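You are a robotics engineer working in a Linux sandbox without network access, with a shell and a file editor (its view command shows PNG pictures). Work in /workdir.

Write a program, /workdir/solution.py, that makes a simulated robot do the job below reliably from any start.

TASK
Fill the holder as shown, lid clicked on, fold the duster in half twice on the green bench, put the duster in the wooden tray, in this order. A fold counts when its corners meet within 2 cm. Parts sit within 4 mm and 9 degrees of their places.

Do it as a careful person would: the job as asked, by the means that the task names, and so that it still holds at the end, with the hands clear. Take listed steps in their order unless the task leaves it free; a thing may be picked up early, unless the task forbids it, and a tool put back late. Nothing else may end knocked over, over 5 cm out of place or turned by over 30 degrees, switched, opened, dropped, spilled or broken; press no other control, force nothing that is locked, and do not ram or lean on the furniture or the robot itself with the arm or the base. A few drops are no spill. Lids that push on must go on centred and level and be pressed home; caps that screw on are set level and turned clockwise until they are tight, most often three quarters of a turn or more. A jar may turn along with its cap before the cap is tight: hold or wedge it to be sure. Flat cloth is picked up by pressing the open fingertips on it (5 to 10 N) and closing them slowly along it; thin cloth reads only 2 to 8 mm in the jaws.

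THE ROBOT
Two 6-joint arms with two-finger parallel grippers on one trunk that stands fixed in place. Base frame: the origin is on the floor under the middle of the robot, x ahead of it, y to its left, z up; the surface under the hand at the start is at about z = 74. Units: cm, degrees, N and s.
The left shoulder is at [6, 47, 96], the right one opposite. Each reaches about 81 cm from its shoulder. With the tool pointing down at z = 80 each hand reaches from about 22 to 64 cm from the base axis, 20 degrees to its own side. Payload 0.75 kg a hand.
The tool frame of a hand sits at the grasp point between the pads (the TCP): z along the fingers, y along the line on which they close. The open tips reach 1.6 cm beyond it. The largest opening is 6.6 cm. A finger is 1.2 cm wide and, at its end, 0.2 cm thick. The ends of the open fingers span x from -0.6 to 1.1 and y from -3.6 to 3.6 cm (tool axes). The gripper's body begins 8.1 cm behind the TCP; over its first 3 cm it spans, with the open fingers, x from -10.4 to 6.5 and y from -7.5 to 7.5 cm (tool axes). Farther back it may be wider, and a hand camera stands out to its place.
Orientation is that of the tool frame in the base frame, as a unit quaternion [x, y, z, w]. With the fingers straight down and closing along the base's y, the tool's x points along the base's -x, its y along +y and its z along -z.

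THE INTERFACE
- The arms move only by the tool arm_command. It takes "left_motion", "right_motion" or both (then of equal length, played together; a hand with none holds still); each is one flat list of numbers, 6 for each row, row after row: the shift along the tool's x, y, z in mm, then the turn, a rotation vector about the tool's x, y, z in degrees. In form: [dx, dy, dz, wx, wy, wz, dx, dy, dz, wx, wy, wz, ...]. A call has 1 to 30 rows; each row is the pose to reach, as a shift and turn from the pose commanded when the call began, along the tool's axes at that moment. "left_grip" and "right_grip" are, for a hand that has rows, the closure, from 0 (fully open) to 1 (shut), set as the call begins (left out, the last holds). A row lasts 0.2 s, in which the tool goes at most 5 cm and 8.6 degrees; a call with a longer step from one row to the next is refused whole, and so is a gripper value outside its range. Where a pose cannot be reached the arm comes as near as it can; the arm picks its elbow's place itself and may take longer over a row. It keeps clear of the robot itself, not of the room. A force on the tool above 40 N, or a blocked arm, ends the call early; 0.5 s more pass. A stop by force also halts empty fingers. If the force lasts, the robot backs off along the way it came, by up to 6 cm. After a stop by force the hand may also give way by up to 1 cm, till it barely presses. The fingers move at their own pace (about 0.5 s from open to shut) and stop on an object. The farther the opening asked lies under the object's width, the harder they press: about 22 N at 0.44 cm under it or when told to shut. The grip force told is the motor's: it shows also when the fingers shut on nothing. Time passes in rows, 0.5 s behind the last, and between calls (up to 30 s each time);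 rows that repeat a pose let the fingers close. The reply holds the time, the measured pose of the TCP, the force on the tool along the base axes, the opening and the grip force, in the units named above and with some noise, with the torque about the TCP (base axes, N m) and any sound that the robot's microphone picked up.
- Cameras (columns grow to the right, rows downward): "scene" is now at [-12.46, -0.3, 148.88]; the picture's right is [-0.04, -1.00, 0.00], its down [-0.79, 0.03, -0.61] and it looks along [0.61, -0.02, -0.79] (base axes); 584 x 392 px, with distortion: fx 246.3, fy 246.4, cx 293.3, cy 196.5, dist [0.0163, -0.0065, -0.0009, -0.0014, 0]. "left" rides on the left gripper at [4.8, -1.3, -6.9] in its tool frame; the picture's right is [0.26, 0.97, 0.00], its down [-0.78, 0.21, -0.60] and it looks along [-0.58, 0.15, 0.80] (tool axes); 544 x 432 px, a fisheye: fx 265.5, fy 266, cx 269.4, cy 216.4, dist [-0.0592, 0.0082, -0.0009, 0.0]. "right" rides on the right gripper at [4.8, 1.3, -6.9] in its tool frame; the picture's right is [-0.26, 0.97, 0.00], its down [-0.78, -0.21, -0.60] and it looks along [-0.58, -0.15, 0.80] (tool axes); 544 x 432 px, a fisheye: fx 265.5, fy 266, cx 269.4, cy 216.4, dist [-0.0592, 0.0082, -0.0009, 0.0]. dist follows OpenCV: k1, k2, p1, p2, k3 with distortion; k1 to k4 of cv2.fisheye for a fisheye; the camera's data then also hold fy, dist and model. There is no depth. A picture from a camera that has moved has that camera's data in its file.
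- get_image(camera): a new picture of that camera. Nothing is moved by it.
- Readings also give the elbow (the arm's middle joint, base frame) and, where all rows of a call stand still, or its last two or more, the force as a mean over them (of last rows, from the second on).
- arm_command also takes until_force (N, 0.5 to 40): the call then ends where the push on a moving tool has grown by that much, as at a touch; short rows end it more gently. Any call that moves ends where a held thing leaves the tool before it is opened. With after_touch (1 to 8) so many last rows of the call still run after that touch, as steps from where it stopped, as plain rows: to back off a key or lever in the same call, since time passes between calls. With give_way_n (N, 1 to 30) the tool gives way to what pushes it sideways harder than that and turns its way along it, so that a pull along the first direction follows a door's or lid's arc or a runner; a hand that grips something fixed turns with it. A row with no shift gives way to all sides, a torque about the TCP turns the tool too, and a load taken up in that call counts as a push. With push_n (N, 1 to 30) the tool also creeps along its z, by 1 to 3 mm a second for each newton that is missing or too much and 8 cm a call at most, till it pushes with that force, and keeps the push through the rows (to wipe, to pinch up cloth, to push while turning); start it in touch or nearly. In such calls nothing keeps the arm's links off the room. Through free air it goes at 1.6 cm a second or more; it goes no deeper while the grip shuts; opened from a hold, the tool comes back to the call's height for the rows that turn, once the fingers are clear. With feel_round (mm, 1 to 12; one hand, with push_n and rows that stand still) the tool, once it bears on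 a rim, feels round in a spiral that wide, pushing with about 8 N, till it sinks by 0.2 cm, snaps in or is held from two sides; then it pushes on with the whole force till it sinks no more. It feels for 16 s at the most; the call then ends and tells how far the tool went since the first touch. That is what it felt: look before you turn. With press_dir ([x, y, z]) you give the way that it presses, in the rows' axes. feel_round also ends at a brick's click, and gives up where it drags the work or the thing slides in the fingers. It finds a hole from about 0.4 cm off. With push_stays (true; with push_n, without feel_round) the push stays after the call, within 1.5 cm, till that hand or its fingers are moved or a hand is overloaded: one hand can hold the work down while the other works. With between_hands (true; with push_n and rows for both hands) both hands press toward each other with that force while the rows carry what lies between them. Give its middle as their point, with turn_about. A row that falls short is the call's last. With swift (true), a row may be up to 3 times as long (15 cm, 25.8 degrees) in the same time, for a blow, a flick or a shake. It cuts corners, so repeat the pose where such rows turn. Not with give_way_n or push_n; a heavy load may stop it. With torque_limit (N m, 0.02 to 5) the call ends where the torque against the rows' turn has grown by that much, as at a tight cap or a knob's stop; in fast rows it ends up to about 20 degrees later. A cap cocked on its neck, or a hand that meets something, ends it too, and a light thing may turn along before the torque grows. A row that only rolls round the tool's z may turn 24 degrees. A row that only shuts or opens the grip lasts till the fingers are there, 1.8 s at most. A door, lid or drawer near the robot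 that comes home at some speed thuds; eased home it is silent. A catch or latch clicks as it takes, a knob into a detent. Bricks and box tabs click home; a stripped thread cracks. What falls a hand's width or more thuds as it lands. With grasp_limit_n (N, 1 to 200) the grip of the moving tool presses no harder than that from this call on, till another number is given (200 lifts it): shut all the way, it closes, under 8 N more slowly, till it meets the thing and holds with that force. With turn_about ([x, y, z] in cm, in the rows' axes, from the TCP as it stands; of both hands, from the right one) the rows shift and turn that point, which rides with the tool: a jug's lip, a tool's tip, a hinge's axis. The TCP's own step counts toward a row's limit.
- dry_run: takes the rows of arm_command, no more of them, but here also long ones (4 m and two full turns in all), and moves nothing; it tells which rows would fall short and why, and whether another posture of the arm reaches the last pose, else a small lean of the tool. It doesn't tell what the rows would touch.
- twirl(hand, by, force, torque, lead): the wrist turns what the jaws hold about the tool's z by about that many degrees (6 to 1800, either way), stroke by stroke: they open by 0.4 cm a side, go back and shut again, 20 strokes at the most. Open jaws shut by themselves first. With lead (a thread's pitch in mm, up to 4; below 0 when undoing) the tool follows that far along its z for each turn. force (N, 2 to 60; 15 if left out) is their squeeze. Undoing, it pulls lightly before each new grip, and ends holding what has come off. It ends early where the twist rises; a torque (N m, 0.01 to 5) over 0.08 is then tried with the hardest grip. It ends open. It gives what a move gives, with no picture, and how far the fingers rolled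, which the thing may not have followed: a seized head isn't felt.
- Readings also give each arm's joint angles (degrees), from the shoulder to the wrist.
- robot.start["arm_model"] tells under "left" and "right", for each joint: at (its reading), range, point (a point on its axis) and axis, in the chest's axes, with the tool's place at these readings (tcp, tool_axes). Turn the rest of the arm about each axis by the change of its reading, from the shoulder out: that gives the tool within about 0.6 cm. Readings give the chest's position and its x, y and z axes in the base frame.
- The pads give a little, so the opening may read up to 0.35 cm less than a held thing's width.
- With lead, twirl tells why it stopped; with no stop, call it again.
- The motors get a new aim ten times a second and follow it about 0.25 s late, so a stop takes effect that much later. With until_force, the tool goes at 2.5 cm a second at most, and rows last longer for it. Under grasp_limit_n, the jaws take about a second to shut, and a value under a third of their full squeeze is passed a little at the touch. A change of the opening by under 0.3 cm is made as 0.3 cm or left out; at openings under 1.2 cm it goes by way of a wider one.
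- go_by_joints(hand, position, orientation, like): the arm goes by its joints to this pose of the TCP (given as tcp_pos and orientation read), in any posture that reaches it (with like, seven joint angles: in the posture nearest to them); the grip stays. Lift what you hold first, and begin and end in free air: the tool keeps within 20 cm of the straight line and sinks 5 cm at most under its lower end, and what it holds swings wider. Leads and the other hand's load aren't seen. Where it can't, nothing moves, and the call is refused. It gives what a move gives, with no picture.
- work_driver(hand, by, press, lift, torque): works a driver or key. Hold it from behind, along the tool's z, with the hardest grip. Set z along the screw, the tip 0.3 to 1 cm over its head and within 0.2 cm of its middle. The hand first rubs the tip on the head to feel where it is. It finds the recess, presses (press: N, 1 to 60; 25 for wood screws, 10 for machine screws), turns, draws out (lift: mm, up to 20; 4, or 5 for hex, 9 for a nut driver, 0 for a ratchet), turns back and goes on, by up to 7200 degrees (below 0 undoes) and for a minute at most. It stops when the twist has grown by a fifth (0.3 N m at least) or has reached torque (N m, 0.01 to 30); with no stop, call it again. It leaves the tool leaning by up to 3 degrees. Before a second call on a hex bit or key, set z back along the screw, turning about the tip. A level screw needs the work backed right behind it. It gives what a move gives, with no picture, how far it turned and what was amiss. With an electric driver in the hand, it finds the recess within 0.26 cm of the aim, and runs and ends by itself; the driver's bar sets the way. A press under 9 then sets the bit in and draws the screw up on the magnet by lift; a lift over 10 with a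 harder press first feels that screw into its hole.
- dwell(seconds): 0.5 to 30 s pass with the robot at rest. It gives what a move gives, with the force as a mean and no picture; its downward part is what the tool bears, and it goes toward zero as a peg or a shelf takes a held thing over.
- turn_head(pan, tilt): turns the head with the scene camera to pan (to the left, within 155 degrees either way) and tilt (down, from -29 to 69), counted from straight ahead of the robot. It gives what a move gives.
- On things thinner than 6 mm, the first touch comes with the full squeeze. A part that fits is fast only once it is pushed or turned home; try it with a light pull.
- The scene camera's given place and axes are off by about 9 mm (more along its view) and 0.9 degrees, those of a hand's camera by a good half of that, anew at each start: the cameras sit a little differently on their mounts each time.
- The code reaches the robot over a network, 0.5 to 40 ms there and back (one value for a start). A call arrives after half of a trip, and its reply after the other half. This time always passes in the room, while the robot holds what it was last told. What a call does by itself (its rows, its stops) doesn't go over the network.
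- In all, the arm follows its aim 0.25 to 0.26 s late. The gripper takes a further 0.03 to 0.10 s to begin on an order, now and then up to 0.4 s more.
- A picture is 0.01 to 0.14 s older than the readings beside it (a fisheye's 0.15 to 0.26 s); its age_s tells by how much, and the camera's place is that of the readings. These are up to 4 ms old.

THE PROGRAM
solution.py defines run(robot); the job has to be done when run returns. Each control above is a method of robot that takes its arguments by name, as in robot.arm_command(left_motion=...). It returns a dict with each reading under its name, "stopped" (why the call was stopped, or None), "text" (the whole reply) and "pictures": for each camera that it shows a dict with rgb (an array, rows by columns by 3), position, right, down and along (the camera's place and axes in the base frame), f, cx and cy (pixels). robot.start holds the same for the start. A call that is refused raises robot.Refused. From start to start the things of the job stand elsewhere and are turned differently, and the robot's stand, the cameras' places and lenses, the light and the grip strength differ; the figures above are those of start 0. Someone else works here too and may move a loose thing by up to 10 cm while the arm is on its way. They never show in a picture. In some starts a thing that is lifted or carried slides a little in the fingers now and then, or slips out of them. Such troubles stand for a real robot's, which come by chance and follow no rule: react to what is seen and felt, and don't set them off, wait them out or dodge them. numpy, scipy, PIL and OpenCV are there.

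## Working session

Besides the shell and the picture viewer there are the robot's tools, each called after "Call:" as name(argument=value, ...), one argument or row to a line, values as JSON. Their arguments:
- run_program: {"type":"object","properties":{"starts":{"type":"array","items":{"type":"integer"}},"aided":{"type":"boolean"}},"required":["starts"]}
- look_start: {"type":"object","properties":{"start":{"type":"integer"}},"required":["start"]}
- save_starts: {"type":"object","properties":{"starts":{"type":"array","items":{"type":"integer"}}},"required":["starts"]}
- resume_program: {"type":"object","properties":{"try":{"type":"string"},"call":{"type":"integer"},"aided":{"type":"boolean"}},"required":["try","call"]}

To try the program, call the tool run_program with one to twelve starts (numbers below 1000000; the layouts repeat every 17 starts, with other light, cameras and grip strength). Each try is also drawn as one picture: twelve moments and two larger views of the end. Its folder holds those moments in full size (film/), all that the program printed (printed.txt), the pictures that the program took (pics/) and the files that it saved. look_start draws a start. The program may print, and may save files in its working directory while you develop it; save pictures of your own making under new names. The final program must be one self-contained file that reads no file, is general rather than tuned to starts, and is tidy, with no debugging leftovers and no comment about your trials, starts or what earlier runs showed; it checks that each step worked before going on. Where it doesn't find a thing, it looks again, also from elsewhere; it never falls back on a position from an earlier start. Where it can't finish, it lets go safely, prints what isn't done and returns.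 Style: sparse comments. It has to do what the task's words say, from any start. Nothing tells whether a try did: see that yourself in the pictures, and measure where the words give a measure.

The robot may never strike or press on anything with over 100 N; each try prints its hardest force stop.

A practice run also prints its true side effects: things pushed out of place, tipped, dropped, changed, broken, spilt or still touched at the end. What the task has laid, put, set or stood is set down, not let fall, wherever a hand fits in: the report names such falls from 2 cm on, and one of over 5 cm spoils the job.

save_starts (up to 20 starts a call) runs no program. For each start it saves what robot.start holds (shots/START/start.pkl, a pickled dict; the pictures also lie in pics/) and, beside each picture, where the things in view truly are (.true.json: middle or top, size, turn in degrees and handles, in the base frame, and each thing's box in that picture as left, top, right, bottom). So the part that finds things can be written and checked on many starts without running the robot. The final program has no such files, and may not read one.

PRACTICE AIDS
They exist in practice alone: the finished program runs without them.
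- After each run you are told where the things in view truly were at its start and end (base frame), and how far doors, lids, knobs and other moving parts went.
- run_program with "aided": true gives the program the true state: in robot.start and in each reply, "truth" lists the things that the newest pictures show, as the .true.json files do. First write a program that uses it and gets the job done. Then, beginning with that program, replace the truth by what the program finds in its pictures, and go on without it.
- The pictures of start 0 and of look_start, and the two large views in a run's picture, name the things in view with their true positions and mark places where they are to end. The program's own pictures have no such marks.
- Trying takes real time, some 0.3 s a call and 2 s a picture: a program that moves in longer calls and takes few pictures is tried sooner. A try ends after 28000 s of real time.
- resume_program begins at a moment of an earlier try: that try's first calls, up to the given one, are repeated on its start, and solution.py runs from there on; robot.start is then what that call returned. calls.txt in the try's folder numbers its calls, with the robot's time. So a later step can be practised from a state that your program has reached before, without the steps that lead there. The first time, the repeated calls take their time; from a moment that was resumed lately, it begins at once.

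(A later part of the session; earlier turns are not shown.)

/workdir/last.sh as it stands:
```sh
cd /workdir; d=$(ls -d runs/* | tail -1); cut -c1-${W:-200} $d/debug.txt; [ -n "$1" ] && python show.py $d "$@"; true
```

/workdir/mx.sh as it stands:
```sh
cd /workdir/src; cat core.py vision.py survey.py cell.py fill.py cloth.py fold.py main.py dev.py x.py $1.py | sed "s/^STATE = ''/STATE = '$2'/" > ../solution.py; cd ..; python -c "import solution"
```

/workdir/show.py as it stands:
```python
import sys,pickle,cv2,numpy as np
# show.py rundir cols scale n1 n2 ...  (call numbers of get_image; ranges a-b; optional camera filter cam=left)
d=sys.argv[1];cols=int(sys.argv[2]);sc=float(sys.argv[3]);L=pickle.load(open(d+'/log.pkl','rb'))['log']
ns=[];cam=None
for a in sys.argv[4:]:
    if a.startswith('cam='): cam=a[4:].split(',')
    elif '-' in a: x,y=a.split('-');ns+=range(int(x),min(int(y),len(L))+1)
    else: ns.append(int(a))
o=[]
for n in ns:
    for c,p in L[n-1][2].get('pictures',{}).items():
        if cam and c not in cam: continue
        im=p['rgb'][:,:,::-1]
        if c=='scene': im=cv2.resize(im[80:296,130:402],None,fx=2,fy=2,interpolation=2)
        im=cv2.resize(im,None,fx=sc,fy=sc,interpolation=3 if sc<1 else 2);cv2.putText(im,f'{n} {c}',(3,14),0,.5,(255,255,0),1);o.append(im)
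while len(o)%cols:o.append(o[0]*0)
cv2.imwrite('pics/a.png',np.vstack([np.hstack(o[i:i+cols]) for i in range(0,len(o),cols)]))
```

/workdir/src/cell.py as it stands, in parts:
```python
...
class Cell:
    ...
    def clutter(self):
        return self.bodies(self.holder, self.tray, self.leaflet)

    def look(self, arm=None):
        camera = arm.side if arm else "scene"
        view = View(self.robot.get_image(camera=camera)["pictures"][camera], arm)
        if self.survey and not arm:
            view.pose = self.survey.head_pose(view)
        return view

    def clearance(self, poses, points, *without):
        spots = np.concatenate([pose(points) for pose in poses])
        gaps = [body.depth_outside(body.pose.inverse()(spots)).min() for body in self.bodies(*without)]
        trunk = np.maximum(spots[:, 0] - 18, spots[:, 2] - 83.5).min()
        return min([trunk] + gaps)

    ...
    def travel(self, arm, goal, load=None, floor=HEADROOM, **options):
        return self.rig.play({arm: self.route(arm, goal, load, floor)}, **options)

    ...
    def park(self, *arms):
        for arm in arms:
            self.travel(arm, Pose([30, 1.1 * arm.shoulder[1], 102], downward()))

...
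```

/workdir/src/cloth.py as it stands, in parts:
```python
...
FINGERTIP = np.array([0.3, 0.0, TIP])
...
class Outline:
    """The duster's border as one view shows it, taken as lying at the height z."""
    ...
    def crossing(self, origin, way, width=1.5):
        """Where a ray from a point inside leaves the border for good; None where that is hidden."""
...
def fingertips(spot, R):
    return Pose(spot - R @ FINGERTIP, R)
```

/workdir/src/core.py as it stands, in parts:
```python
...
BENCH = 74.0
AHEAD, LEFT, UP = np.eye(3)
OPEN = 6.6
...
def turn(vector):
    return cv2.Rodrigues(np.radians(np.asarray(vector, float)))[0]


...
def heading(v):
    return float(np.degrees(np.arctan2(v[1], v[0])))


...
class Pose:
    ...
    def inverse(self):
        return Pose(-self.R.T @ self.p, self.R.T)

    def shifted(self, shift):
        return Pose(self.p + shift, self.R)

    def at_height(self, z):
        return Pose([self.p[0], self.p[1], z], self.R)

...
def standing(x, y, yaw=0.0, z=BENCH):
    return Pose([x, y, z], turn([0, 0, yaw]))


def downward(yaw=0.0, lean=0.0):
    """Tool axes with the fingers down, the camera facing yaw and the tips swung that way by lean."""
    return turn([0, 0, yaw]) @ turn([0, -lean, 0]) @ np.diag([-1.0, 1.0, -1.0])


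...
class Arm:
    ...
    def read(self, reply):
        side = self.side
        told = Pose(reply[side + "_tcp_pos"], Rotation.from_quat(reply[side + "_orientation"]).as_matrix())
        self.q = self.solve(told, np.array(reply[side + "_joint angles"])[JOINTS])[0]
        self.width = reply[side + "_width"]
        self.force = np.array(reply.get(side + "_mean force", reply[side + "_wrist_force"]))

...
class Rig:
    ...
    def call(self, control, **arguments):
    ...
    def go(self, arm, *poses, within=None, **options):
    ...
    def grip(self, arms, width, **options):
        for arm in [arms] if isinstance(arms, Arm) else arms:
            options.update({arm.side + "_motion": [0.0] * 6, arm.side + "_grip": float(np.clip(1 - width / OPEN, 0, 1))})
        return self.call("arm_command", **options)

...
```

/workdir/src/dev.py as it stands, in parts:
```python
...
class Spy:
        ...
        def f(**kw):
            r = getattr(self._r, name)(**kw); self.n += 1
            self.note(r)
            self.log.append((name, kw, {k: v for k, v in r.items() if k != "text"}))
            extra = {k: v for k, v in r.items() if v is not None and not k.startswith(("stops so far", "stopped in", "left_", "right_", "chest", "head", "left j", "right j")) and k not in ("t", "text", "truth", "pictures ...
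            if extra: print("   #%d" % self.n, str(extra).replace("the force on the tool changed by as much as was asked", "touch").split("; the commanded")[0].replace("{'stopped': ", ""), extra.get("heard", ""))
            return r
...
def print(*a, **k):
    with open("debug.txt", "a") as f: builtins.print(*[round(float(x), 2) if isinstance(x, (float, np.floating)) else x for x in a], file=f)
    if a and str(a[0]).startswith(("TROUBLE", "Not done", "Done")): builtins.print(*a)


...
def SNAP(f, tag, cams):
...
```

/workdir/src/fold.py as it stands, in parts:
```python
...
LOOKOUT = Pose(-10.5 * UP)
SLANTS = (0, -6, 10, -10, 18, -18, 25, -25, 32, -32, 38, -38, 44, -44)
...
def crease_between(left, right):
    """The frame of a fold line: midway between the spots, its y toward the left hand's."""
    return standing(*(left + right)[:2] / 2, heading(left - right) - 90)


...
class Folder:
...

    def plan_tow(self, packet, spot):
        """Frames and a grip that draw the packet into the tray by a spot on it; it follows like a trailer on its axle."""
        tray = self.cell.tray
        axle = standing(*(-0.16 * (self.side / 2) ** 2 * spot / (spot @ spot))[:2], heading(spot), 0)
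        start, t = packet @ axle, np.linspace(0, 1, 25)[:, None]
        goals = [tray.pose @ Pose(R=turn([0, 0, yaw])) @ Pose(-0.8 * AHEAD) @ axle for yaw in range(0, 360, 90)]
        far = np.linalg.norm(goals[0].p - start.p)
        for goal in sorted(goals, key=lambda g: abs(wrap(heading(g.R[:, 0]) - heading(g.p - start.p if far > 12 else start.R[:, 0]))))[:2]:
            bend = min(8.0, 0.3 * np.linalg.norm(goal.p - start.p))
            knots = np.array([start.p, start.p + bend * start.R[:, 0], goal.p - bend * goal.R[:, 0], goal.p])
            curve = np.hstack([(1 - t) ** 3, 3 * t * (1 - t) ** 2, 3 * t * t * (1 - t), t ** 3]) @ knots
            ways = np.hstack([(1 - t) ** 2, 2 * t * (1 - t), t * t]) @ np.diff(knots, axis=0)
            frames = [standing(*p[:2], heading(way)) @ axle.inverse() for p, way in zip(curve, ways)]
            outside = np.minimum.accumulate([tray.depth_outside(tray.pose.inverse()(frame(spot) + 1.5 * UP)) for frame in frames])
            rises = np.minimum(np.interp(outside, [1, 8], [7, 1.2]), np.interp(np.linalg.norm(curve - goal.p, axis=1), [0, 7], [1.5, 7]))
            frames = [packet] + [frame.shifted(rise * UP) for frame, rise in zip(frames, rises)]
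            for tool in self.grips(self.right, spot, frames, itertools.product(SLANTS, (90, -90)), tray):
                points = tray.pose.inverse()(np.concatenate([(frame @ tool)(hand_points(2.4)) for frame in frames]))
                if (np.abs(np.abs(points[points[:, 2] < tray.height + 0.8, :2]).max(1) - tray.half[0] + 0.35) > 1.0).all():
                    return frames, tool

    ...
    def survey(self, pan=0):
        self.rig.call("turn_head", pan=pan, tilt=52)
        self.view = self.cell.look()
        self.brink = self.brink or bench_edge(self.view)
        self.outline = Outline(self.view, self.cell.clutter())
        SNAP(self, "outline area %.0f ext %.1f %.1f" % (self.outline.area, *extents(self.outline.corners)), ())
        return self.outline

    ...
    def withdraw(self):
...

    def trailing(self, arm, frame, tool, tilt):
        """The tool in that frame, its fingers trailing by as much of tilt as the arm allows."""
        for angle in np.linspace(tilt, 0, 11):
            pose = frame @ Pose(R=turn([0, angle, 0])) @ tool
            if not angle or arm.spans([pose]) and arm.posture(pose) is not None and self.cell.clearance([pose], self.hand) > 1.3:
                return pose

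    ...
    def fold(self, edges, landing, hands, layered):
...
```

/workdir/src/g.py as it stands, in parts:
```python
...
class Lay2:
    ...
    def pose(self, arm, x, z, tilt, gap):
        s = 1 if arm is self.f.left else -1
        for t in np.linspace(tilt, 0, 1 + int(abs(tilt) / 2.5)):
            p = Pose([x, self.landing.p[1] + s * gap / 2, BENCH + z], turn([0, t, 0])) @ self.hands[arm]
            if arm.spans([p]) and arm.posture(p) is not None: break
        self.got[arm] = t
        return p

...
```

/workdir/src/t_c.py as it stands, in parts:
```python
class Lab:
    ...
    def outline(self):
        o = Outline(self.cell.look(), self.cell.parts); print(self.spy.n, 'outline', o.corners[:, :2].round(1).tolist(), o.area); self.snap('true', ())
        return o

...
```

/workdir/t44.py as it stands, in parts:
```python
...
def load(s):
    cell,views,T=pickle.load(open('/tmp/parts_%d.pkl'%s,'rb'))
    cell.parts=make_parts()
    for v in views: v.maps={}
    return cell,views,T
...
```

View /workdir/pics/a.png

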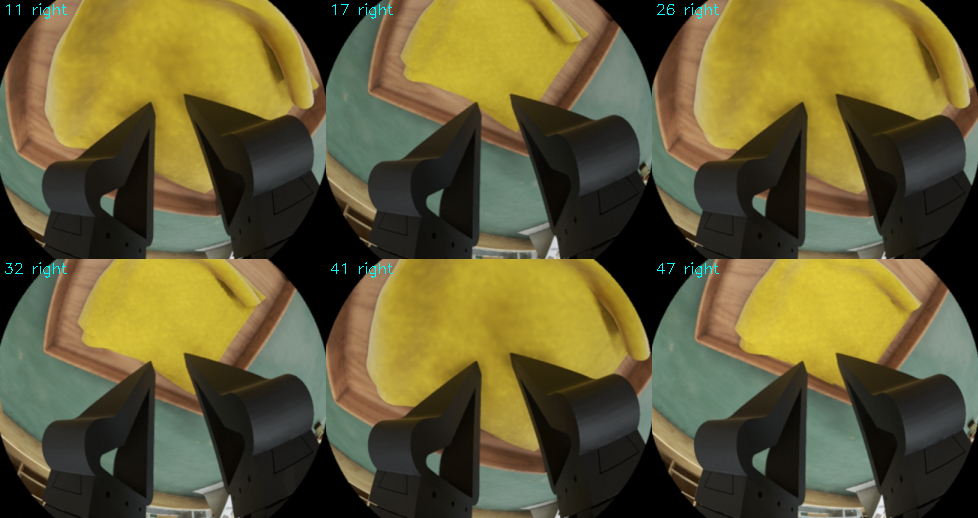

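```bash
cd /workdir && for s in 14 8 2 3 4; do n=$(grep -E "^[0-9]+ hanging" runs/068_start$s/debug.txt | tail -1 | cut -d' ' -f1); echo "start $s hanging $n"; sed -n "$((n+1)),$((n+4))p" runs/068_start$s/calls.txt | cut -c1-110; done
python - <<'E'
s=open('/workdir/src/fold.py').read()
s=s.replace("def plan_tow(self, packet, spot):","def plan_tow(self, packet, spot, yaws=(90, -90), high=7):").replace("itertools.product(SLANTS, (90, -90)), tray)","itertools.product(SLANTS, yaws), tray)").replace("np.interp(outside, [1, 8], [7, 1.2]), np.interp(np.linalg.norm(curve - goal.p, axis=1), [0, 7], [1.5, 7]))","np.interp(outside, [1, 8], [high, 1.2]), np.interp(np.linalg.norm(curve - goal.p, axis=1), [0, 7], [1.5, high]))")
open('/workdir/src/fold.py','w').write(s)
E
cat > src/x3.py <<'E'

HIGHT, RELEASE = 7, True

def exp(f):
    cell, rig, L, R = f.cell, f.rig, f.left, f.right
    cell.look(); SNAP(f, 'laid', ())
    cr = crease_between(L.pose(FINGERTIP), R.pose(FINGERTIP)).at_height(BENCH)
    tip = R.pose(FINGERTIP)
    rig.grip(L, 3.3); rig.go(L, L.pose.shifted(4 * UP), L.pose.shifted(10 * UP + 7 * LEFT)); cell.park(L)
    SNAP(f, 'left off', ('right',))
    low = R.pose.shifted(1.2 * cr.R[:, 0] + (BENCH + 1.0 - tip[2]) * UP)
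    rig.go(R, low, step=1.0, within=0.2)
    SNAP(f, 'low', ('right',))
    if RELEASE:
        rig.grip(R, 5.0); rig.go(R, low.shifted(5 * UP)); rig.call('dwell', seconds=1)
        SNAP(f, 'open', ('right',))
        rig.go(R, low.shifted(-0.4 * UP), step=1.0, within=0.2)
        SNAP(f, 'down', ('right',))
        rig.grip(R, 0, grasp_limit_n=30)
        SNAP(f, 'gripped', ('right',))
    spot = np.array([7.8, -6.2, 0])
    packet = standing(*(R.pose(FINGERTIP) - cr.R @ spot)[:2], heading(cr.R[:, 0]))
    frames, tool = f.plan_tow(packet, spot, (-90,), HIGHT)
    for a, b in ((1, 10), (10, 18), (18, 26)):
        rig.go(R, *[frame @ tool for frame in frames[a:b]], step=2.0)
        SNAP(f, 'tow %s' % (R.pose(FINGERTIP) - BENCH * UP).round(0), ('right',))
    rig.grip(R, 2.4); f.withdraw(); f.survey(-25)
    print('inside', np.abs(cell.tray.pose.inverse()(f.outline.corners)[:, :2]).max(), heading(frames[-1].R[:, 0]))
E
sh mx.sh x3 p14
```

```text
start 14 hanging 93
94 206.6 s arm_command
95 207.5 s arm_command
96 209.4 s arm_command
97 211.6 s arm_command
start 8 hanging 91
92 203.7 s arm_command
93 204.6 s arm_command
94 205.4 s arm_command
95 207.8 s arm_command
start 2 hanging 118
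119 269.4 s arm_command
120 270.4 s arm_command
121 272.5 s arm_command
122 274.7 s arm_command
start 3 hanging 92
93 203.3 s arm_command
94 204.6 s arm_command
95 206.8 s arm_command
96 208.9 s arm_command
start 4 hanging 91
92 205.8 s arm_command
93 206.7 s arm_command
94 208.6 s arm_command
95 210.7 s arm_command
```

```bash
cd /workdir && python - <<'E'
import pickle
for s in (14,8,2,3,4):
    L=pickle.load(open(f'runs/068_start{s}/log.pkl','rb'))['log']
    print(s,[i+1 for i,(n,kw,r) in enumerate(L) if kw.get('left_grip')==0.5])
E
```

```text
14 [64, 95]
8 [64, 93]
2 [91, 120]
3 [61, 94]
4 [62, 93]
```

Call:
resume_program(
  try="068_start14",
  call=94,
  aided=true,
)

```text
start 14: the program ran to its end; ended at 259 s after 35 calls; force stops 0; side effects: none; picture: runs/074_start14/film.png
truly, at the start (base frame, cm): polish tin middle [42.9, 17.9, 76.1], turned -173.0 degrees; lemon oil bottle middle [39.8, 43.7, 78.7], turned 147.0 degrees; round wax brush middle [44.9, 34.7, 79.6], turned -68.0 degrees; pale filler stick middle [45.1, 24.0, 77.1], turned -115.0 degrees; dark filler stick middle [28.2, 32.2, 77.1], turned -125.0 degrees; red lid middle [37.4, 34.0, 74.6], turned -174.0 degrees; duster middle [47.0, -3.1, 74.0], its own corners [[29.7, 14.9, 74.1], [29.4, -19.5, 74.1], [63.5, -20.3, 74.1], [63.8, 14.0, 74.1]], 100% lying open; green bench top [65.0, -3.0, 74.0], turned -90.0 degrees; wooden tray top [44.2, -36.3, 74.5], turned -78.0 degrees
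truly, at the end (base frame, cm): polish tin middle [42.9, 17.9, 76.1], turned -173.0 degrees; lemon oil bottle middle [39.8, 43.7, 78.7], turned 147.0 degrees; round wax brush middle [44.9, 34.7, 79.6], turned -68.0 degrees; pale filler stick middle [45.1, 24.0, 77.1], turned -115.0 degrees; dark filler stick middle [28.2, 32.2, 77.1], turned -125.0 degrees; red lid middle [37.4, 34.0, 74.6], turned -174.0 degrees; duster middle [44.3, -37.6, 75.2], its own corners [[34.9, -31.0, 74.6], [35.2, -32.0, 74.9], [34.6, -32.3, 74.7], [34.8, -32.2, 74.7]], 25% lying open; green bench top [65.0, -3.0, 74.0], turned -90.0 degrees; wooden tray top [44.2, -36.3, 74.5], turned -78.0 degrees; wooden tray middle [44.2, -36.3, 75.5], turned -78.0 degrees
```

```bash
cd /workdir && sh last.sh 4 0.6 3-60 cam=right
```

```text
2 laid c3 28.4 2.6 x 0.3 0.1 -0.3 y 1.2 0.2 0.1 ALL 1.3
6 left off c3 28.6 2.6 x 0.3 0 -0.3 y 1.2 0.2 0.1 ALL 1.3
10 low c3 28.5 2.4 x 0.4 0 -0.3 y 1.2 0 0 ALL 1.4
14 open c3 28.5 2.5 x 0.4 0 -0.3 y 1.1 0 0 ALL 1.3
20 down c3 28.5 2.4 x 0.4 0 -0.2 y 1.2 0.1 0.1 ALL 1.3
22 gripped c3 28.5 2.4 x 0.4 0.1 -0.2 y 1.3 0 0 ALL 1.4 w 3.33 0.3
24 tow [ 36. -27.   7.] c3 40.4 -8.8 x 0.4 0 -0.2 y 1.3 -0.1 0 ALL 1.5
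26 tow [ 36. -41.   7.] c3 38.3 -22.3 x 0.4 0.4 -0.2 y 1.1 0.1 -0.1 ALL 1.3
28 tow [ 52. -42.   1.] c3 34.9 -32.3 x 0.4 0.4 -0.3 y 1.1 0 0 ALL 1.4
35 outline area 287 ext 16.2 15.7 c3 34.8 -32.2 x 0.4 0.4 -0.2 y 1.1 0.1 0 ALL 1.3
inside 10.36 10.94
```

View /workdir/pics/a.png

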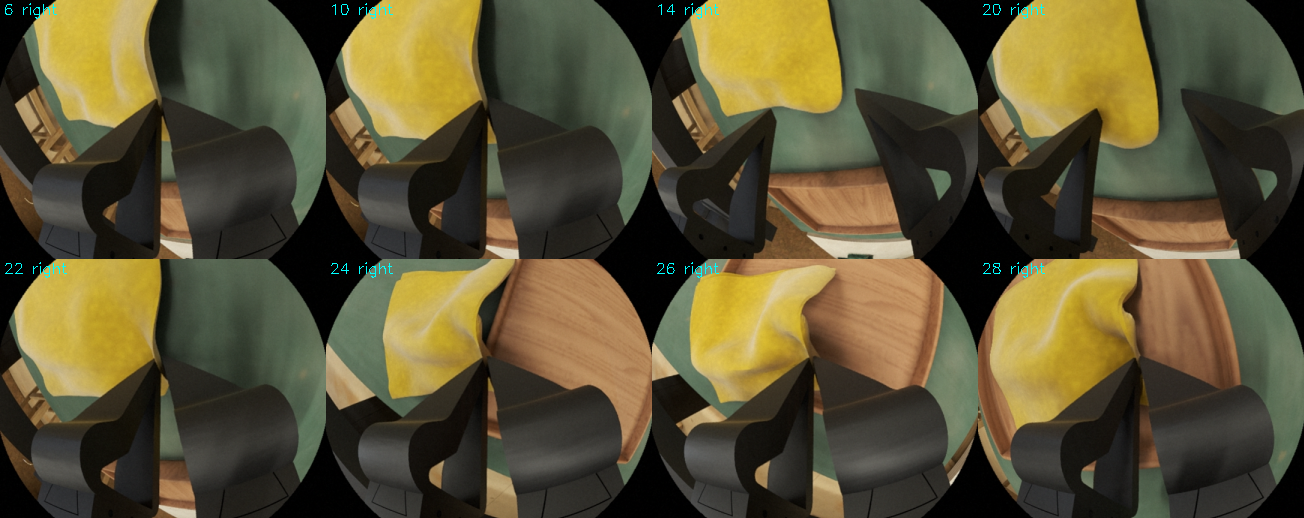

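```bash
cd /workdir && sh mx.sh x3 p8
```

```text
(no output)
```

Call:
resume_program(
  try="068_start8",
  call=92,
  aided=true,
)

```text
start 8: the program ran to its end; ended at 255 s after 34 calls; force stops 0; side effects: none; picture: runs/075_start8/film.png
truly, at the start (base frame, cm): polish tin middle [40.7, 20.7, 76.1], turned -104.0 degrees; lemon oil bottle middle [41.3, 39.5, 78.7], turned -97.0 degrees; round wax brush middle [49.6, 29.5, 79.6], turned 103.0 degrees; pale filler stick middle [37.8, 32.3, 77.1], turned 117.0 degrees; dark filler stick middle [56.9, 46.0, 77.1], turned -82.0 degrees; red lid middle [29.5, 40.2, 74.6], turned 76.0 degrees; duster middle [47.6, -4.9, 74.0], its own corners [[30.5, 13.4, 74.1], [29.7, -20.9, 74.1], [63.8, -22.4, 74.1], [64.6, 11.8, 74.1]], 100% lying open; green bench top [65.0, -3.0, 74.0], turned -90.0 degrees; wooden tray top [55.9, -43.3, 74.5], turned -63.0 degrees
truly, at the end (base frame, cm): polish tin middle [40.7, 20.7, 76.1], turned -104.0 degrees; lemon oil bottle middle [41.3, 39.5, 78.7], turned -97.0 degrees; round wax brush middle [49.6, 29.5, 79.6], turned 103.0 degrees; pale filler stick middle [37.8, 32.3, 77.1], turned 117.0 degrees; dark filler stick middle [56.9, 46.0, 77.1], turned -82.0 degrees; red lid middle [29.5, 40.2, 74.6], turned 76.0 degrees; duster middle [58.4, -45.1, 75.1], its own corners [[65.0, -35.0, 74.6], [63.6, -35.9, 74.9], [63.2, -34.9, 74.8], [63.8, -35.0, 74.7]], 25% lying open; green bench top [65.0, -3.0, 74.0], turned -90.0 degrees; wooden tray top [55.9, -43.3, 74.5], turned -63.0 degrees; wooden tray middle [55.9, -43.3, 75.5], turned -63.0 degrees
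```

```bash
cd /workdir && sh last.sh; sh mx.sh x3 p2
```

```text
2 laid c3 28.1 1.7 x 0.8 1.0 -0.3 y 1.0 0.5 0.6 ALL 1.3
6 left off c3 28.5 1.7 x 0.8 1.0 -0.3 y 0.9 0.5 0.6 ALL 1.3
10 low c3 28.5 1.5 x 0.8 0.9 -0.4 y 1.0 0.3 0.2 ALL 1.5
14 open c3 28.6 1.6 x 0.7 0.7 -0.4 y 1.0 0.3 0.3 ALL 1.3
18 down c3 28.5 1.6 x 0.8 0.8 -0.3 y 1.0 0.3 0.3 ALL 1.3
20 gripped c3 28.6 1.3 x 0.7 0.8 -0.4 y 1.2 0 -0.1 ALL 1.7 w 3.37 0.43
22 tow [ 52. -23.   2.] c3 42.4 -6.1 x 0.8 0.6 -0.5 y 0.9 -0.7 -0.4 ALL 1.8
24 tow [ 60. -38.   7.] c3 54.2 -21.6 x 0.4 0.9 -0.2 y 1.3 -0.3 -0.5 ALL 2.0
26 tow [ 55. -51.   2.] c3 63.8 -35.1 x 0.2 0.9 -0.3 y 1.2 -0.6 -0.6 ALL 1.9
34 outline area 298 ext 15.7 15.7 c3 63.8 -35.0 x 0.3 0.8 -0.3 y 1.2 -0.4 -0.5 ALL 1.8
inside 12.64 -62.46
```

Call:
resume_program(
  try="068_start2",
  call=119,
  aided=true,
)

```text
start 2: the program ran to its end; ended at 271 s after 3 calls; force stops 0; side effects: duster is still touched; picture: runs/076_start2/film.png
truly, at the start (base frame, cm): polish tin middle [53.2, 21.0, 76.1], turned 99.0 degrees; lemon oil bottle middle [38.3, 22.6, 78.7], turned 89.0 degrees; round wax brush middle [40.6, 45.1, 79.6], turned -74.0 degrees; pale filler stick middle [47.9, 21.5, 77.1], turned 169.0 degrees; dark filler stick middle [48.9, 38.5, 77.1], turned 12.0 degrees; red lid middle [37.9, 31.0, 74.6], turned 60.0 degrees; duster middle [56.7, -9.5, 74.0], its own corners [[38.9, 8.1, 74.1], [39.5, -26.3, 74.1], [73.6, -26.3, 74.1], [73.1, 8.0, 74.1]], 100% lying open; green bench top [70.0, -8.0, 74.0], turned -90.0 degrees; wooden tray top [47.2, -46.2, 74.5], turned -80.0 degrees
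truly, at the end (base frame, cm): polish tin middle [53.2, 21.0, 76.1], turned 99.0 degrees; lemon oil bottle middle [38.3, 22.6, 78.7], turned 89.0 degrees; round wax brush middle [40.6, 45.1, 79.6], turned -74.0 degrees; pale filler stick middle [47.9, 21.5, 77.1], turned 169.0 degrees; dark filler stick middle [48.9, 38.5, 77.1], turned 12.0 degrees; red lid middle [37.9, 31.0, 74.6], turned 60.0 degrees; duster middle [39.0, -5.5, 75.2], its own corners [[31.3, 2.8, 74.1], [31.6, 2.7, 74.4], [31.1, 2.6, 74.3], [31.1, 2.1, 74.2]], 24% lying open; green bench top [70.0, -8.0, 74.0], turned -90.0 degrees; wooden tray top [47.2, -46.2, 74.5], turned -80.0 degrees; wooden tray middle [47.2, -46.2, 75.5], turned -80.0 degrees
TROUBLE the left hand can't reach [45.9  1.7 81.6]
```

```bash
cd /workdir && sh last.sh; sh mx.sh x3 p3
```

```text
2 laid c3 31.1 2.1 x 0.2 0.5 0 y 0.7 0.6 0.5 ALL 0.8
TROUBLE the left hand can't reach [45.9  1.7 81.6]
```

Call:
resume_program(
  try="068_start3",
  call=93,
  aided=true,
)

```text
start 3: the program ran to its end; ended at 251 s after 33 calls; force stops 0; side effects: none; picture: runs/077_start3/film.png
truly, at the start (base frame, cm): polish tin middle [36.4, 29.0, 76.1], turned -5.0 degrees; lemon oil bottle middle [26.7, 48.6, 78.7], turned 24.0 degrees; round wax brush middle [24.7, 40.5, 79.6], turned -137.0 degrees; pale filler stick middle [30.2, 33.5, 77.1], turned -83.0 degrees; dark filler stick middle [39.6, 57.8, 77.1], turned -53.0 degrees; red lid middle [27.3, 26.4, 74.6], turned 106.0 degrees; duster middle [39.9, 1.3, 74.0], its own corners [[20.8, 17.4, 74.1], [24.1, -16.8, 74.1], [58.1, -14.1, 74.1], [54.8, 20.0, 74.1]], 100% lying open; green bench top [60.0, 2.0, 74.0], turned -90.0 degrees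; wooden tray middle [47.4, -35.8, 75.5], turned -75.0 degrees
truly, at the end (base frame, cm): polish tin middle [36.4, 29.0, 76.1], turned -5.0 degrees; lemon oil bottle middle [26.7, 48.6, 78.7], turned 24.0 degrees; round wax brush middle [24.7, 40.5, 79.6], turned -137.0 degrees; pale filler stick middle [30.2, 33.5, 77.1], turned -83.0 degrees; dark filler stick middle [39.6, 57.8, 77.1], turned -53.0 degrees; red lid middle [27.3, 26.4, 74.6], turned 106.0 degrees; duster middle [48.9, -36.3, 74.9], its own corners [[39.3, -28.6, 74.6], [39.8, -30.5, 74.9], [38.9, -31.0, 74.8], [39.1, -30.1, 74.7]], 27% lying open; green bench top [60.0, 2.0, 74.0], turned -90.0 degrees; wooden tray top [47.4, -35.8, 74.5], turned -75.0 degrees; wooden tray middle [47.4, -35.8, 75.5], turned -75.0 degrees
```

```bash
cd /workdir && sh last.sh
```

```text
2 laid c3 26.2 1.8 x 0.7 0.3 -0.6 y 1.0 0.8 0 ALL 1.6
6 left off c3 26.4 1.8 x 0.7 0.2 -0.6 y 1.0 0.8 0 ALL 1.6
11 low c3 26.4 1.7 x 0.7 0.3 -0.6 y 1.1 0.6 -0.1 ALL 1.8
15 open c3 26.4 1.7 x 0.7 0.3 -0.5 y 1.1 0.6 -0.1 ALL 1.7
18 down c3 26.4 1.7 x 0.7 0.3 -0.5 y 1.1 0.6 -0.1 ALL 1.7
20 gripped c3 26.4 1.5 x 0.7 0.5 -0.4 y 1.3 -0.2 -0.4 ALL 2.0 w 3.32 0.4
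22 tow [ 38. -26.   7.] c3 38.4 -8.6 x 0.6 0.6 -0.3 y 1.3 -0.3 -0.7 ALL 2.2
24 tow [ 41. -40.   7.] c3 40.2 -23.0 x 0.5 0.3 -0.4 y 1.3 -0.4 -0.7 ALL 2.2
26 tow [ 56. -40.   2.] c3 39.1 -30.2 x 0.5 0.5 -0.4 y 1.4 -0.5 -0.8 ALL 2.4
33 outline area 318 ext 16.0 17.3 c3 39.1 -30.1 x 0.5 0.6 -0.4 y 1.4 -0.5 -0.8 ALL 2.4
inside 10.28 14.94
```

```bash
cd /workdir && python - <<'E'
import pickle,numpy as np
S=pickle.load(open('states/p8.pkl','rb'))
print(S['bodies'][1])
L=pickle.load(open('runs/075_start8/log.pkl','rb'))['log']
for i in range(20,29):
    n,kw,r=L[i]; print(i+1,n,r.get('right_tcp_pos'),r.get('stopped'),r.get('right_joint angles'))
E
python show.py runs/075_start8 4 0.6 22-34
```

```text
(array([ 56.44443916, -42.67575303,  74.        ]), array([[ 0.88667028, -0.46240223,  0.        ],
       [ 0.46240223,  0.88667028,  0.        ],
       [ 0.        ,  0.        ,  1.        ]]))
21 arm_command [51.3, -23.5, 77.4] None [28.9, 45.5, 0.0, 75.6, -4.3, 59.7, 127.0]
22 get_image None None None
23 arm_command [59.69, -38.87, 82.08] None [10.1, 48.5, 0.0, 59.9, -4.1, 73.4, 117.6]
24 get_image None None None
25 arm_command [53.81, -51.73, 77.21] None [-4.3, 40.6, 0.0, 85.7, -4.0, 54.4, 147.0]
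26 get_image None None None
27 arm_command [53.75, -51.73, 77.21] None [-4.3, 40.6, 0.0, 85.6, -4.0, 54.6, 147.0]
28 arm_command [53.62, -51.76, 84.73] None [-4.3, 32.9, 0.0, 83.4, -3.9, 64.8, 146.9]
29 arm_command [53.43, -58.92, 86.79] None [-12.8, 33.2, 0.0, 78.6, -3.5, 69.3, 138.7]
```

View /workdir/pics/a.png

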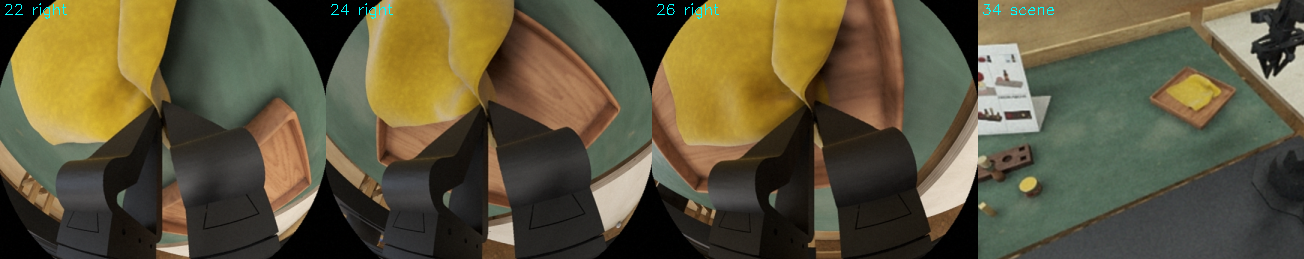

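```bash
cd /workdir && cat > src/x4.py <<'E'

def corner_grip(f, out, tilt, depth, wide, steps=True, low=0.1, along=2.4):
    cell, rig, R = f.cell, f.rig, f.right
    c = f.survey().corners
    packet = standing(*c.mean(0)[:2], 0)
    way = turn([0, 0, out]) @ AHEAD
    axes = turn([0, 0, out]) @ turn([0, tilt, 0]) @ downward(-90)
    rig.grip(R, wide)
    cell.travel(R, fingertips(c[2] + (-0.5, 2, 0), turn([0, 15, 0]) @ downward(-90)) @ LOOKOUT, floor=82)
    o = Outline(cell.look(R), cell.clutter(), BENCH + 1.1)
    y = o.crossing(c[2] + (-3.5, 4, 0), -LEFT)[1]; x = o.crossing(np.array([c[2][0] - 4, y + 3, BENCH]), AHEAD)[0]
    P = np.array([x, y, BENCH]) + {0: (0, along, 0), -90: (-along, 0, 0), -45: (-0.5, 0.5, 0)}[out]
    print('corner', c[2], x, y)
    t = np.radians(tilt)
    at = lambda w: fingertips(P - depth * way + low * UP + w / 2 * (np.cos(t) * way + np.sin(t) * UP), axes)
    end = wide if not steps else 1.4
    if not steps: at = lambda w: fingertips(P - depth * way + (low + w / 2 * np.sin(t)) * UP, axes)
    rig.go(R, at(wide).shifted(3 * UP)); rig.go(R, at(wide), step=1.0, within=0.15)
    SNAP(f, 'down %s' % R.force, ('right',))
    for w in np.linspace(wide, end, 5)[1:] if steps else ():
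        rig.go(R, at(w), right_grip=1 - w / OPEN)
    if steps: SNAP(f, 'near %s' % (R.pose.p - at(end).p), ('right',))
    rig.grip(R, 0, grasp_limit_n=30)
    SNAP(f, 'gripped', ('right',))
    spot = packet.inverse()(P - depth * way)
    frames, _ = f.plan_tow(packet, spot, (-90,), 7)
    tool = fingertips(spot, turn([0, 0, out]) @ downward(-90))
    for a, b in ((1, 10), (10, 18), (18, 26)):
        rig.go(R, *[frame @ tool for frame in frames[a:b]], step=2.0)
        SNAP(f, 'tow w %.2f' % R.width, ('right',))
    rig.grip(R, 2.4); f.withdraw(); f.survey(-25)
    print('inside', np.abs(cell.tray.pose.inverse()(f.outline.corners)[:, :2]).max(), heading(frames[-1].R[:, 0]))

def exp(f):
    corner_grip(f, *ARGS)
E
cat > ma.sh <<'E'
cd /workdir; (cat src/$1.py; echo "ARGS = $3") > src/x_.py; sh mx.sh x_ $2
E
sh ma.sh x4 p3 "(0, 28, 1.5, 4.5)"
```

```text
(no output)
```

Call:
resume_program(
  try="068_start3",
  call=101,
  aided=true,
)

```text
start 3: the program ran to its end; ended at 272 s after 29 calls; force stops 0; side effects: none; picture: runs/078_start3/film.png
truly, at the start (base frame, cm): polish tin middle [36.4, 29.0, 76.1], turned -5.0 degrees; lemon oil bottle middle [26.7, 48.6, 78.7], turned 24.0 degrees; round wax brush middle [24.7, 40.5, 79.6], turned -137.0 degrees; pale filler stick middle [30.2, 33.5, 77.1], turned -83.0 degrees; dark filler stick middle [39.6, 57.8, 77.1], turned -53.0 degrees; red lid middle [27.3, 26.4, 74.6], turned 106.0 degrees; duster middle [39.9, 1.3, 74.0], its own corners [[20.8, 17.4, 74.1], [24.1, -16.8, 74.1], [58.1, -14.1, 74.1], [54.8, 20.0, 74.1]], 100% lying open; green bench top [60.0, 2.0, 74.0], turned -90.0 degrees; wooden tray middle [47.4, -35.8, 75.5], turned -75.0 degrees
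truly, at the end (base frame, cm): polish tin middle [36.4, 29.0, 76.1], turned -5.0 degrees; lemon oil bottle middle [26.7, 48.6, 78.7], turned 24.0 degrees; round wax brush middle [24.7, 40.5, 79.6], turned -137.0 degrees; pale filler stick middle [30.2, 33.5, 77.1], turned -83.0 degrees; dark filler stick middle [39.6, 57.8, 77.1], turned -53.0 degrees; red lid middle [27.3, 26.4, 74.6], turned 106.0 degrees; duster middle [47.2, -36.4, 74.8], its own corners [[37.8, -29.0, 74.6], [37.6, -30.1, 74.9], [37.3, -30.8, 74.7], [37.5, -30.5, 74.7]], 28% lying open; green bench top [60.0, 2.0, 74.0], turned -90.0 degrees; wooden tray top [47.4, -35.8, 74.5], turned -75.0 degrees; wooden tray middle [47.4, -35.8, 75.5], turned -75.0 degrees
```

```bash
cd /workdir && sh last.sh 4 0.55 6-22 cam=right; cp pics/a.png pics/b.png; sh ma.sh x4 p3 "(-45, 28, 2.0, 4.5)"
```

```text
2 outline area 324 ext 17.3 16.3 c3 26.2 1.8 x 0.7 0.2 -0.6 y 1.0 0.7 0 ALL 1.6
corner [ 43.5  -13.75  74.  ] 42.62 -14.5
9 down [5.8 3.9 3.8] c3 26.2 1.8 x 0.7 0.2 -0.6 y 1.0 0.7 0 ALL 1.6
14 near [-0.06 -0.03  0.06] c3 26.2 1.7 x 0.7 0.3 -0.5 y 1.1 0.7 0 ALL 1.6
16 gripped c3 26.2 1.7 x 0.7 0.4 -0.4 y 1.1 0.6 -0.1 ALL 1.6 w 3.32 0.64
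18 tow w 0.22 c3 36.6 -7.5 x 1.3 0.6 -0.4 y 0.4 0.3 0.2 ALL 1.7
20 tow w 0.22 c3 37.5 -20.5 x 0.5 0.3 -0.2 y 1.5 0.4 -0.3 ALL 1.9
22 tow w 0.24 c3 37.5 -30.5 x 0.6 0.2 -0.4 y 1.4 0.4 -0.2 ALL 1.9
29 outline area 328 ext 16.6 17.6 c3 37.5 -30.5 x 0.6 0.2 -0.3 y 1.4 0.4 -0.3 ALL 1.9
inside 10.3 14.94
```

Call:
resume_program(
  try="068_start3",
  call=101,
  aided=true,
)

```text
start 3: the program ran to its end; ended at 248 s after 16 calls; force stops 0; side effects: duster is still touched; picture: runs/079_start3/film.png
truly, at the start (base frame, cm): polish tin middle [36.4, 29.0, 76.1], turned -5.0 degrees; lemon oil bottle middle [26.7, 48.6, 78.7], turned 24.0 degrees; round wax brush middle [24.7, 40.5, 79.6], turned -137.0 degrees; pale filler stick middle [30.2, 33.5, 77.1], turned -83.0 degrees; dark filler stick middle [39.6, 57.8, 77.1], turned -53.0 degrees; red lid middle [27.3, 26.4, 74.6], turned 106.0 degrees; duster middle [39.9, 1.3, 74.0], its own corners [[20.8, 17.4, 74.1], [24.1, -16.8, 74.1], [58.1, -14.1, 74.1], [54.8, 20.0, 74.1]], 100% lying open; green bench top [60.0, 2.0, 74.0], turned -90.0 degrees; wooden tray middle [47.4, -35.8, 75.5], turned -75.0 degrees
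truly, at the end (base frame, cm): polish tin middle [36.4, 29.0, 76.1], turned -5.0 degrees; lemon oil bottle middle [26.7, 48.6, 78.7], turned 24.0 degrees; round wax brush middle [24.7, 40.5, 79.6], turned -137.0 degrees; pale filler stick middle [30.2, 33.5, 77.1], turned -83.0 degrees; dark filler stick middle [39.6, 57.8, 77.1], turned -53.0 degrees; red lid middle [27.3, 26.4, 74.6], turned 106.0 degrees; duster middle [34.5, -6.0, 74.4], its own corners [[26.9, 2.8, 74.1], [26.7, 2.2, 74.4], [25.9, 1.5, 74.2], [26.3, 1.7, 74.2]], 26% lying open; green bench top [60.0, 2.0, 74.0], turned -90.0 degrees; wooden tray top [47.4, -35.8, 74.5], turned -75.0 degrees; wooden tray middle [47.4, -35.8, 75.5], turned -75.0 degrees
TROUBLE the right hand can't reach [ 40.4 -12.8  76.9]
```

```bash
cd /workdir && sh last.sh 4 0.55 6-22 cam=right; python -c "
import cv2,numpy as np
cv2.imwrite('pics/a.png',np.vstack([cv2.imread('pics/b.png'),cv2.imread('pics/a.png')]))"
```

```text
2 outline area 324 ext 16.9 16.8 c3 26.2 1.8 x 0.7 0.2 -0.6 y 1.0 0.7 0 ALL 1.6
corner [ 43.25 -14.    74.  ] 42.5 -14.5
9 down [2.4 0.6 1.5] c3 26.2 1.8 x 0.7 0.2 -0.6 y 1.0 0.7 0 ALL 1.6
14 near [-0.02 -0.01  0.01] c3 26.2 1.7 x 0.7 0.3 -0.5 y 1.1 0.7 0 ALL 1.6
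16 gripped c3 26.3 1.7 x 0.6 0.4 -0.4 y 1.1 0.5 -0.2 ALL 1.6 w 3.32 0.52
TROUBLE the right hand can't reach [ 40.4 -12.8  76.9]
```

View /workdir/pics/a.png

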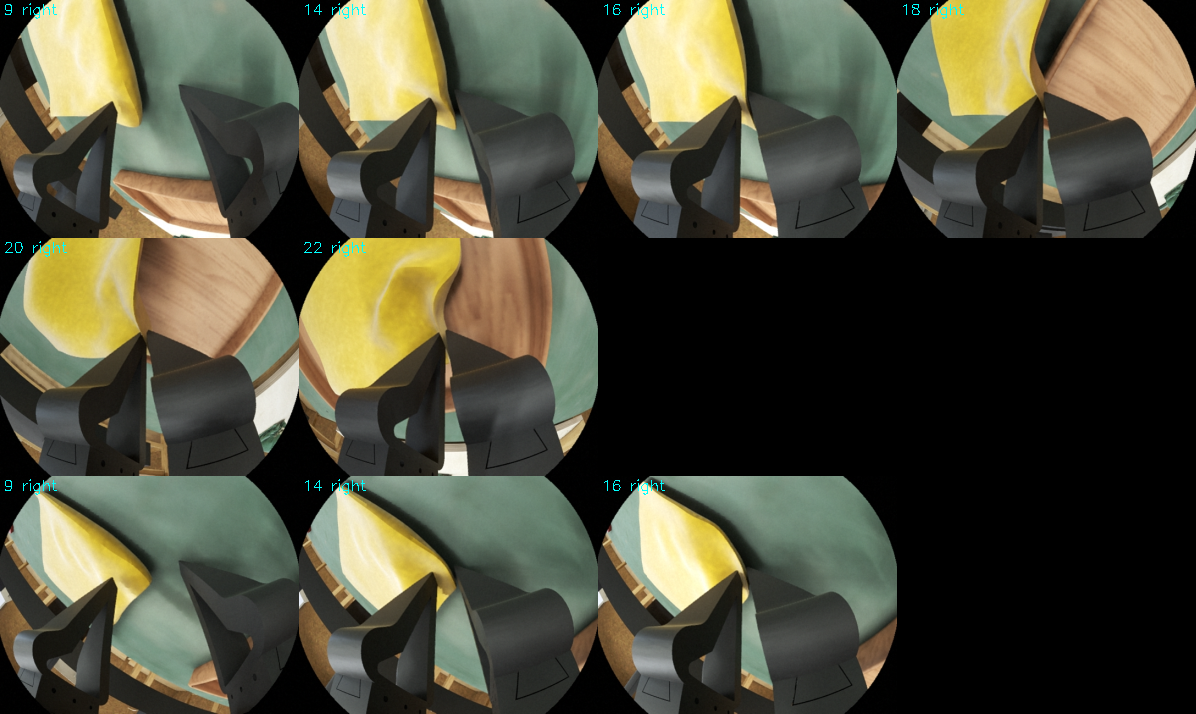

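```bash
cd /workdir && python - <<'E'
s=open('/workdir/src/x4.py').read()
s=s.replace("x = o.crossing(np.array([c[2][0] - 4, y + 3, BENCH]), AHEAD)[0]","x = o.crossing(np.array([c[2][0] - 4, y + along, BENCH]), AHEAD)[0]")
s=s.replace("rig.go(R, *[frame @ tool for frame in frames[a:b]], step=2.0)","rig.go(R, *[f.trailing(R, frame @ Pose(spot), Pose(-spot) @ tool, tilt * min(1, (25.5 - i) / 5), cell.tray) for i, frame in list(enumerate(frames))[a:b]], step=2.0)")
open('/workdir/src/x4.py','w').write(s)
s=open('/workdir/src/fold.py').read()
s=s.replace("def trailing(self, arm, frame, tool, tilt):","def trailing(self, arm, frame, tool, tilt, *without):").replace("self.cell.clearance([pose], self.hand) > 1.3:\n                return pose","self.cell.clearance([pose], self.hand, *without) > 1.3:\n                return pose")
open('/workdir/src/fold.py','w').write(s)
E
sh ma.sh x4 p3 "(0, 28, 1.6, 4.5, True, 0.1, 6.5)"
```

```text
(no output)
```

Call:
resume_program(
  try="068_start3",
  call=101,
  aided=true,
)

```text
start 3: the program ran to its end; ended at 231 s after 5 calls; force stops 0; side effects: none; picture: runs/080_start3/film.png
truly, at the start (base frame, cm): polish tin middle [36.4, 29.0, 76.1], turned -5.0 degrees; lemon oil bottle middle [26.7, 48.6, 78.7], turned 24.0 degrees; round wax brush middle [24.7, 40.5, 79.6], turned -137.0 degrees; pale filler stick middle [30.2, 33.5, 77.1], turned -83.0 degrees; dark filler stick middle [39.6, 57.8, 77.1], turned -53.0 degrees; red lid middle [27.3, 26.4, 74.6], turned 106.0 degrees; duster middle [39.9, 1.3, 74.0], its own corners [[20.8, 17.4, 74.1], [24.1, -16.8, 74.1], [58.1, -14.1, 74.1], [54.8, 20.0, 74.1]], 100% lying open; green bench top [60.0, 2.0, 74.0], turned -90.0 degrees; wooden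 tray middle [47.4, -35.8, 75.5], turned -75.0 degrees
truly, at the end (base frame, cm): polish tin middle [36.4, 29.0, 76.1], turned -5.0 degrees; lemon oil bottle middle [26.7, 48.6, 78.7], turned 24.0 degrees; round wax brush middle [24.7, 40.5, 79.6], turned -137.0 degrees; pale filler stick middle [30.2, 33.5, 77.1], turned -83.0 degrees; dark filler stick middle [39.6, 57.8, 77.1], turned -53.0 degrees; red lid middle [27.3, 26.4, 74.6], turned 106.0 degrees; duster middle [34.3, -6.0, 74.4], its own corners [[26.9, 2.8, 74.1], [26.4, 2.5, 74.4], [25.6, 1.8, 74.2], [26.2, 1.8, 74.1]], 28% lying open; green bench top [60.0, 2.0, 74.0], turned -90.0 degrees; wooden tray top [47.4, -35.8, 74.5], turned -75.0 degrees; wooden tray middle [47.4, -35.8, 75.5], turned -75.0 degrees
TROUBLE the right hand can't reach [43.9 -8.3 79.6]
```

```bash
cd /workdir && sh last.sh 6 0.42 6-22 cam=right; cp pics/a.png pics/b.png; sh ma.sh x4 p14 "(0, 22, 1.6, 4.5, True, 0.1, 4.0)"
```

```text
2 outline area 324 ext 16.9 16.8 c3 26.2 1.8 x 0.7 0.2 -0.6 y 1.0 0.7 0 ALL 1.6
corner [ 43.25 -14.    74.  ] 42.75 -14.5
TROUBLE the right hand can't reach [43.9 -8.3 79.6]Traceback (most recent call last):
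  File "/workdir/show.py", line 17, in <module>
    cv2.imwrite('pics/a.png',np.vstack([np.hstack(o[i:i+cols]) for i in range(0,len(o),cols)]))
                             ~~~~~~~~~^^^^^^^^^^^^^^^^^^^^^^^^^^^^^^^^^^^^^^^^^^^^^^^^^^^^^^^^
    return _nx.concatenate(arrs, 0, dtype=dtype, casting=casting)
           ~~~~~~~~~~~~~~~^^^^^^^^^^^^^^^^^^^^^^^^^^^^^^^^^^^^^^^
ValueError: need at least one array to concatenate
```

Call:
resume_program(
  try="068_start14",
  call=102,
  aided=true,
)

```text
start 14: the program ran to its end; ended at 236 s after 6 calls; force stops 0; side effects: none; picture: runs/081_start14/film.png
truly, at the start (base frame, cm): polish tin middle [42.9, 17.9, 76.1], turned -173.0 degrees; lemon oil bottle middle [39.8, 43.7, 78.7], turned 147.0 degrees; round wax brush middle [44.9, 34.7, 79.6], turned -68.0 degrees; pale filler stick middle [45.1, 24.0, 77.1], turned -115.0 degrees; dark filler stick middle [28.2, 32.2, 77.1], turned -125.0 degrees; red lid middle [37.4, 34.0, 74.6], turned -174.0 degrees; duster middle [47.0, -3.1, 74.0], its own corners [[29.7, 14.9, 74.1], [29.4, -19.5, 74.1], [63.5, -20.3, 74.1], [63.8, 14.0, 74.1]], 100% lying open; green bench top [65.0, -3.0, 74.0], turned -90.0 degrees; wooden tray top [44.2, -36.3, 74.5], turned -78.0 degrees
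truly, at the end (base frame, cm): polish tin middle [42.9, 17.9, 76.1], turned -173.0 degrees; lemon oil bottle middle [39.8, 43.7, 78.7], turned 147.0 degrees; round wax brush middle [44.9, 34.7, 79.6], turned -68.0 degrees; pale filler stick middle [45.1, 24.0, 77.1], turned -115.0 degrees; dark filler stick middle [28.2, 32.2, 77.1], turned -125.0 degrees; red lid middle [37.4, 34.0, 74.6], turned -174.0 degrees; duster middle [36.6, -4.7, 74.6], its own corners [[28.8, 3.8, 74.1], [28.5, 2.8, 74.4], [28.2, 2.8, 74.3], [28.5, 2.7, 74.2]], 27% lying open; green bench top [65.0, -3.0, 74.0], turned -90.0 degrees; wooden tray top [44.2, -36.3, 74.5], turned -78.0 degrees; wooden tray middle [44.2, -36.3, 75.5], turned -78.0 degrees
TROUBLE the right hand can't reach [ 45.9 -10.8  77.4]
```

```bash
cd /workdir && sh last.sh 6 0.42 6-22 cam=right; python -c "
import cv2,numpy as np
cv2.imwrite('pics/a.png',np.vstack([cv2.imread('pics/b.png'),cv2.imread('pics/a.png')]))"
```

```text
2 outline area 322 ext 17.5 16.7 c3 28.5 2.7 x 0.3 0 -0.3 y 1.1 0.1 0.1 ALL 1.2
corner [ 45.   -14.25  74.  ] 44.75 -14.5
TROUBLE the right hand can't reach [ 45.9 -10.8  77.4]Traceback (most recent call last):
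  File "/workdir/show.py", line 17, in <module>
    cv2.imwrite('pics/a.png',np.vstack([np.hstack(o[i:i+cols]) for i in range(0,len(o),cols)]))
                             ~~~~~~~~~^^^^^^^^^^^^^^^^^^^^^^^^^^^^^^^^^^^^^^^^^^^^^^^^^^^^^^^^
    return _nx.concatenate(arrs, 0, dtype=dtype, casting=casting)
           ~~~~~~~~~~~~~~~^^^^^^^^^^^^^^^^^^^^^^^^^^^^^^^^^^^^^^^
ValueError: need at least one array to concatenate
```

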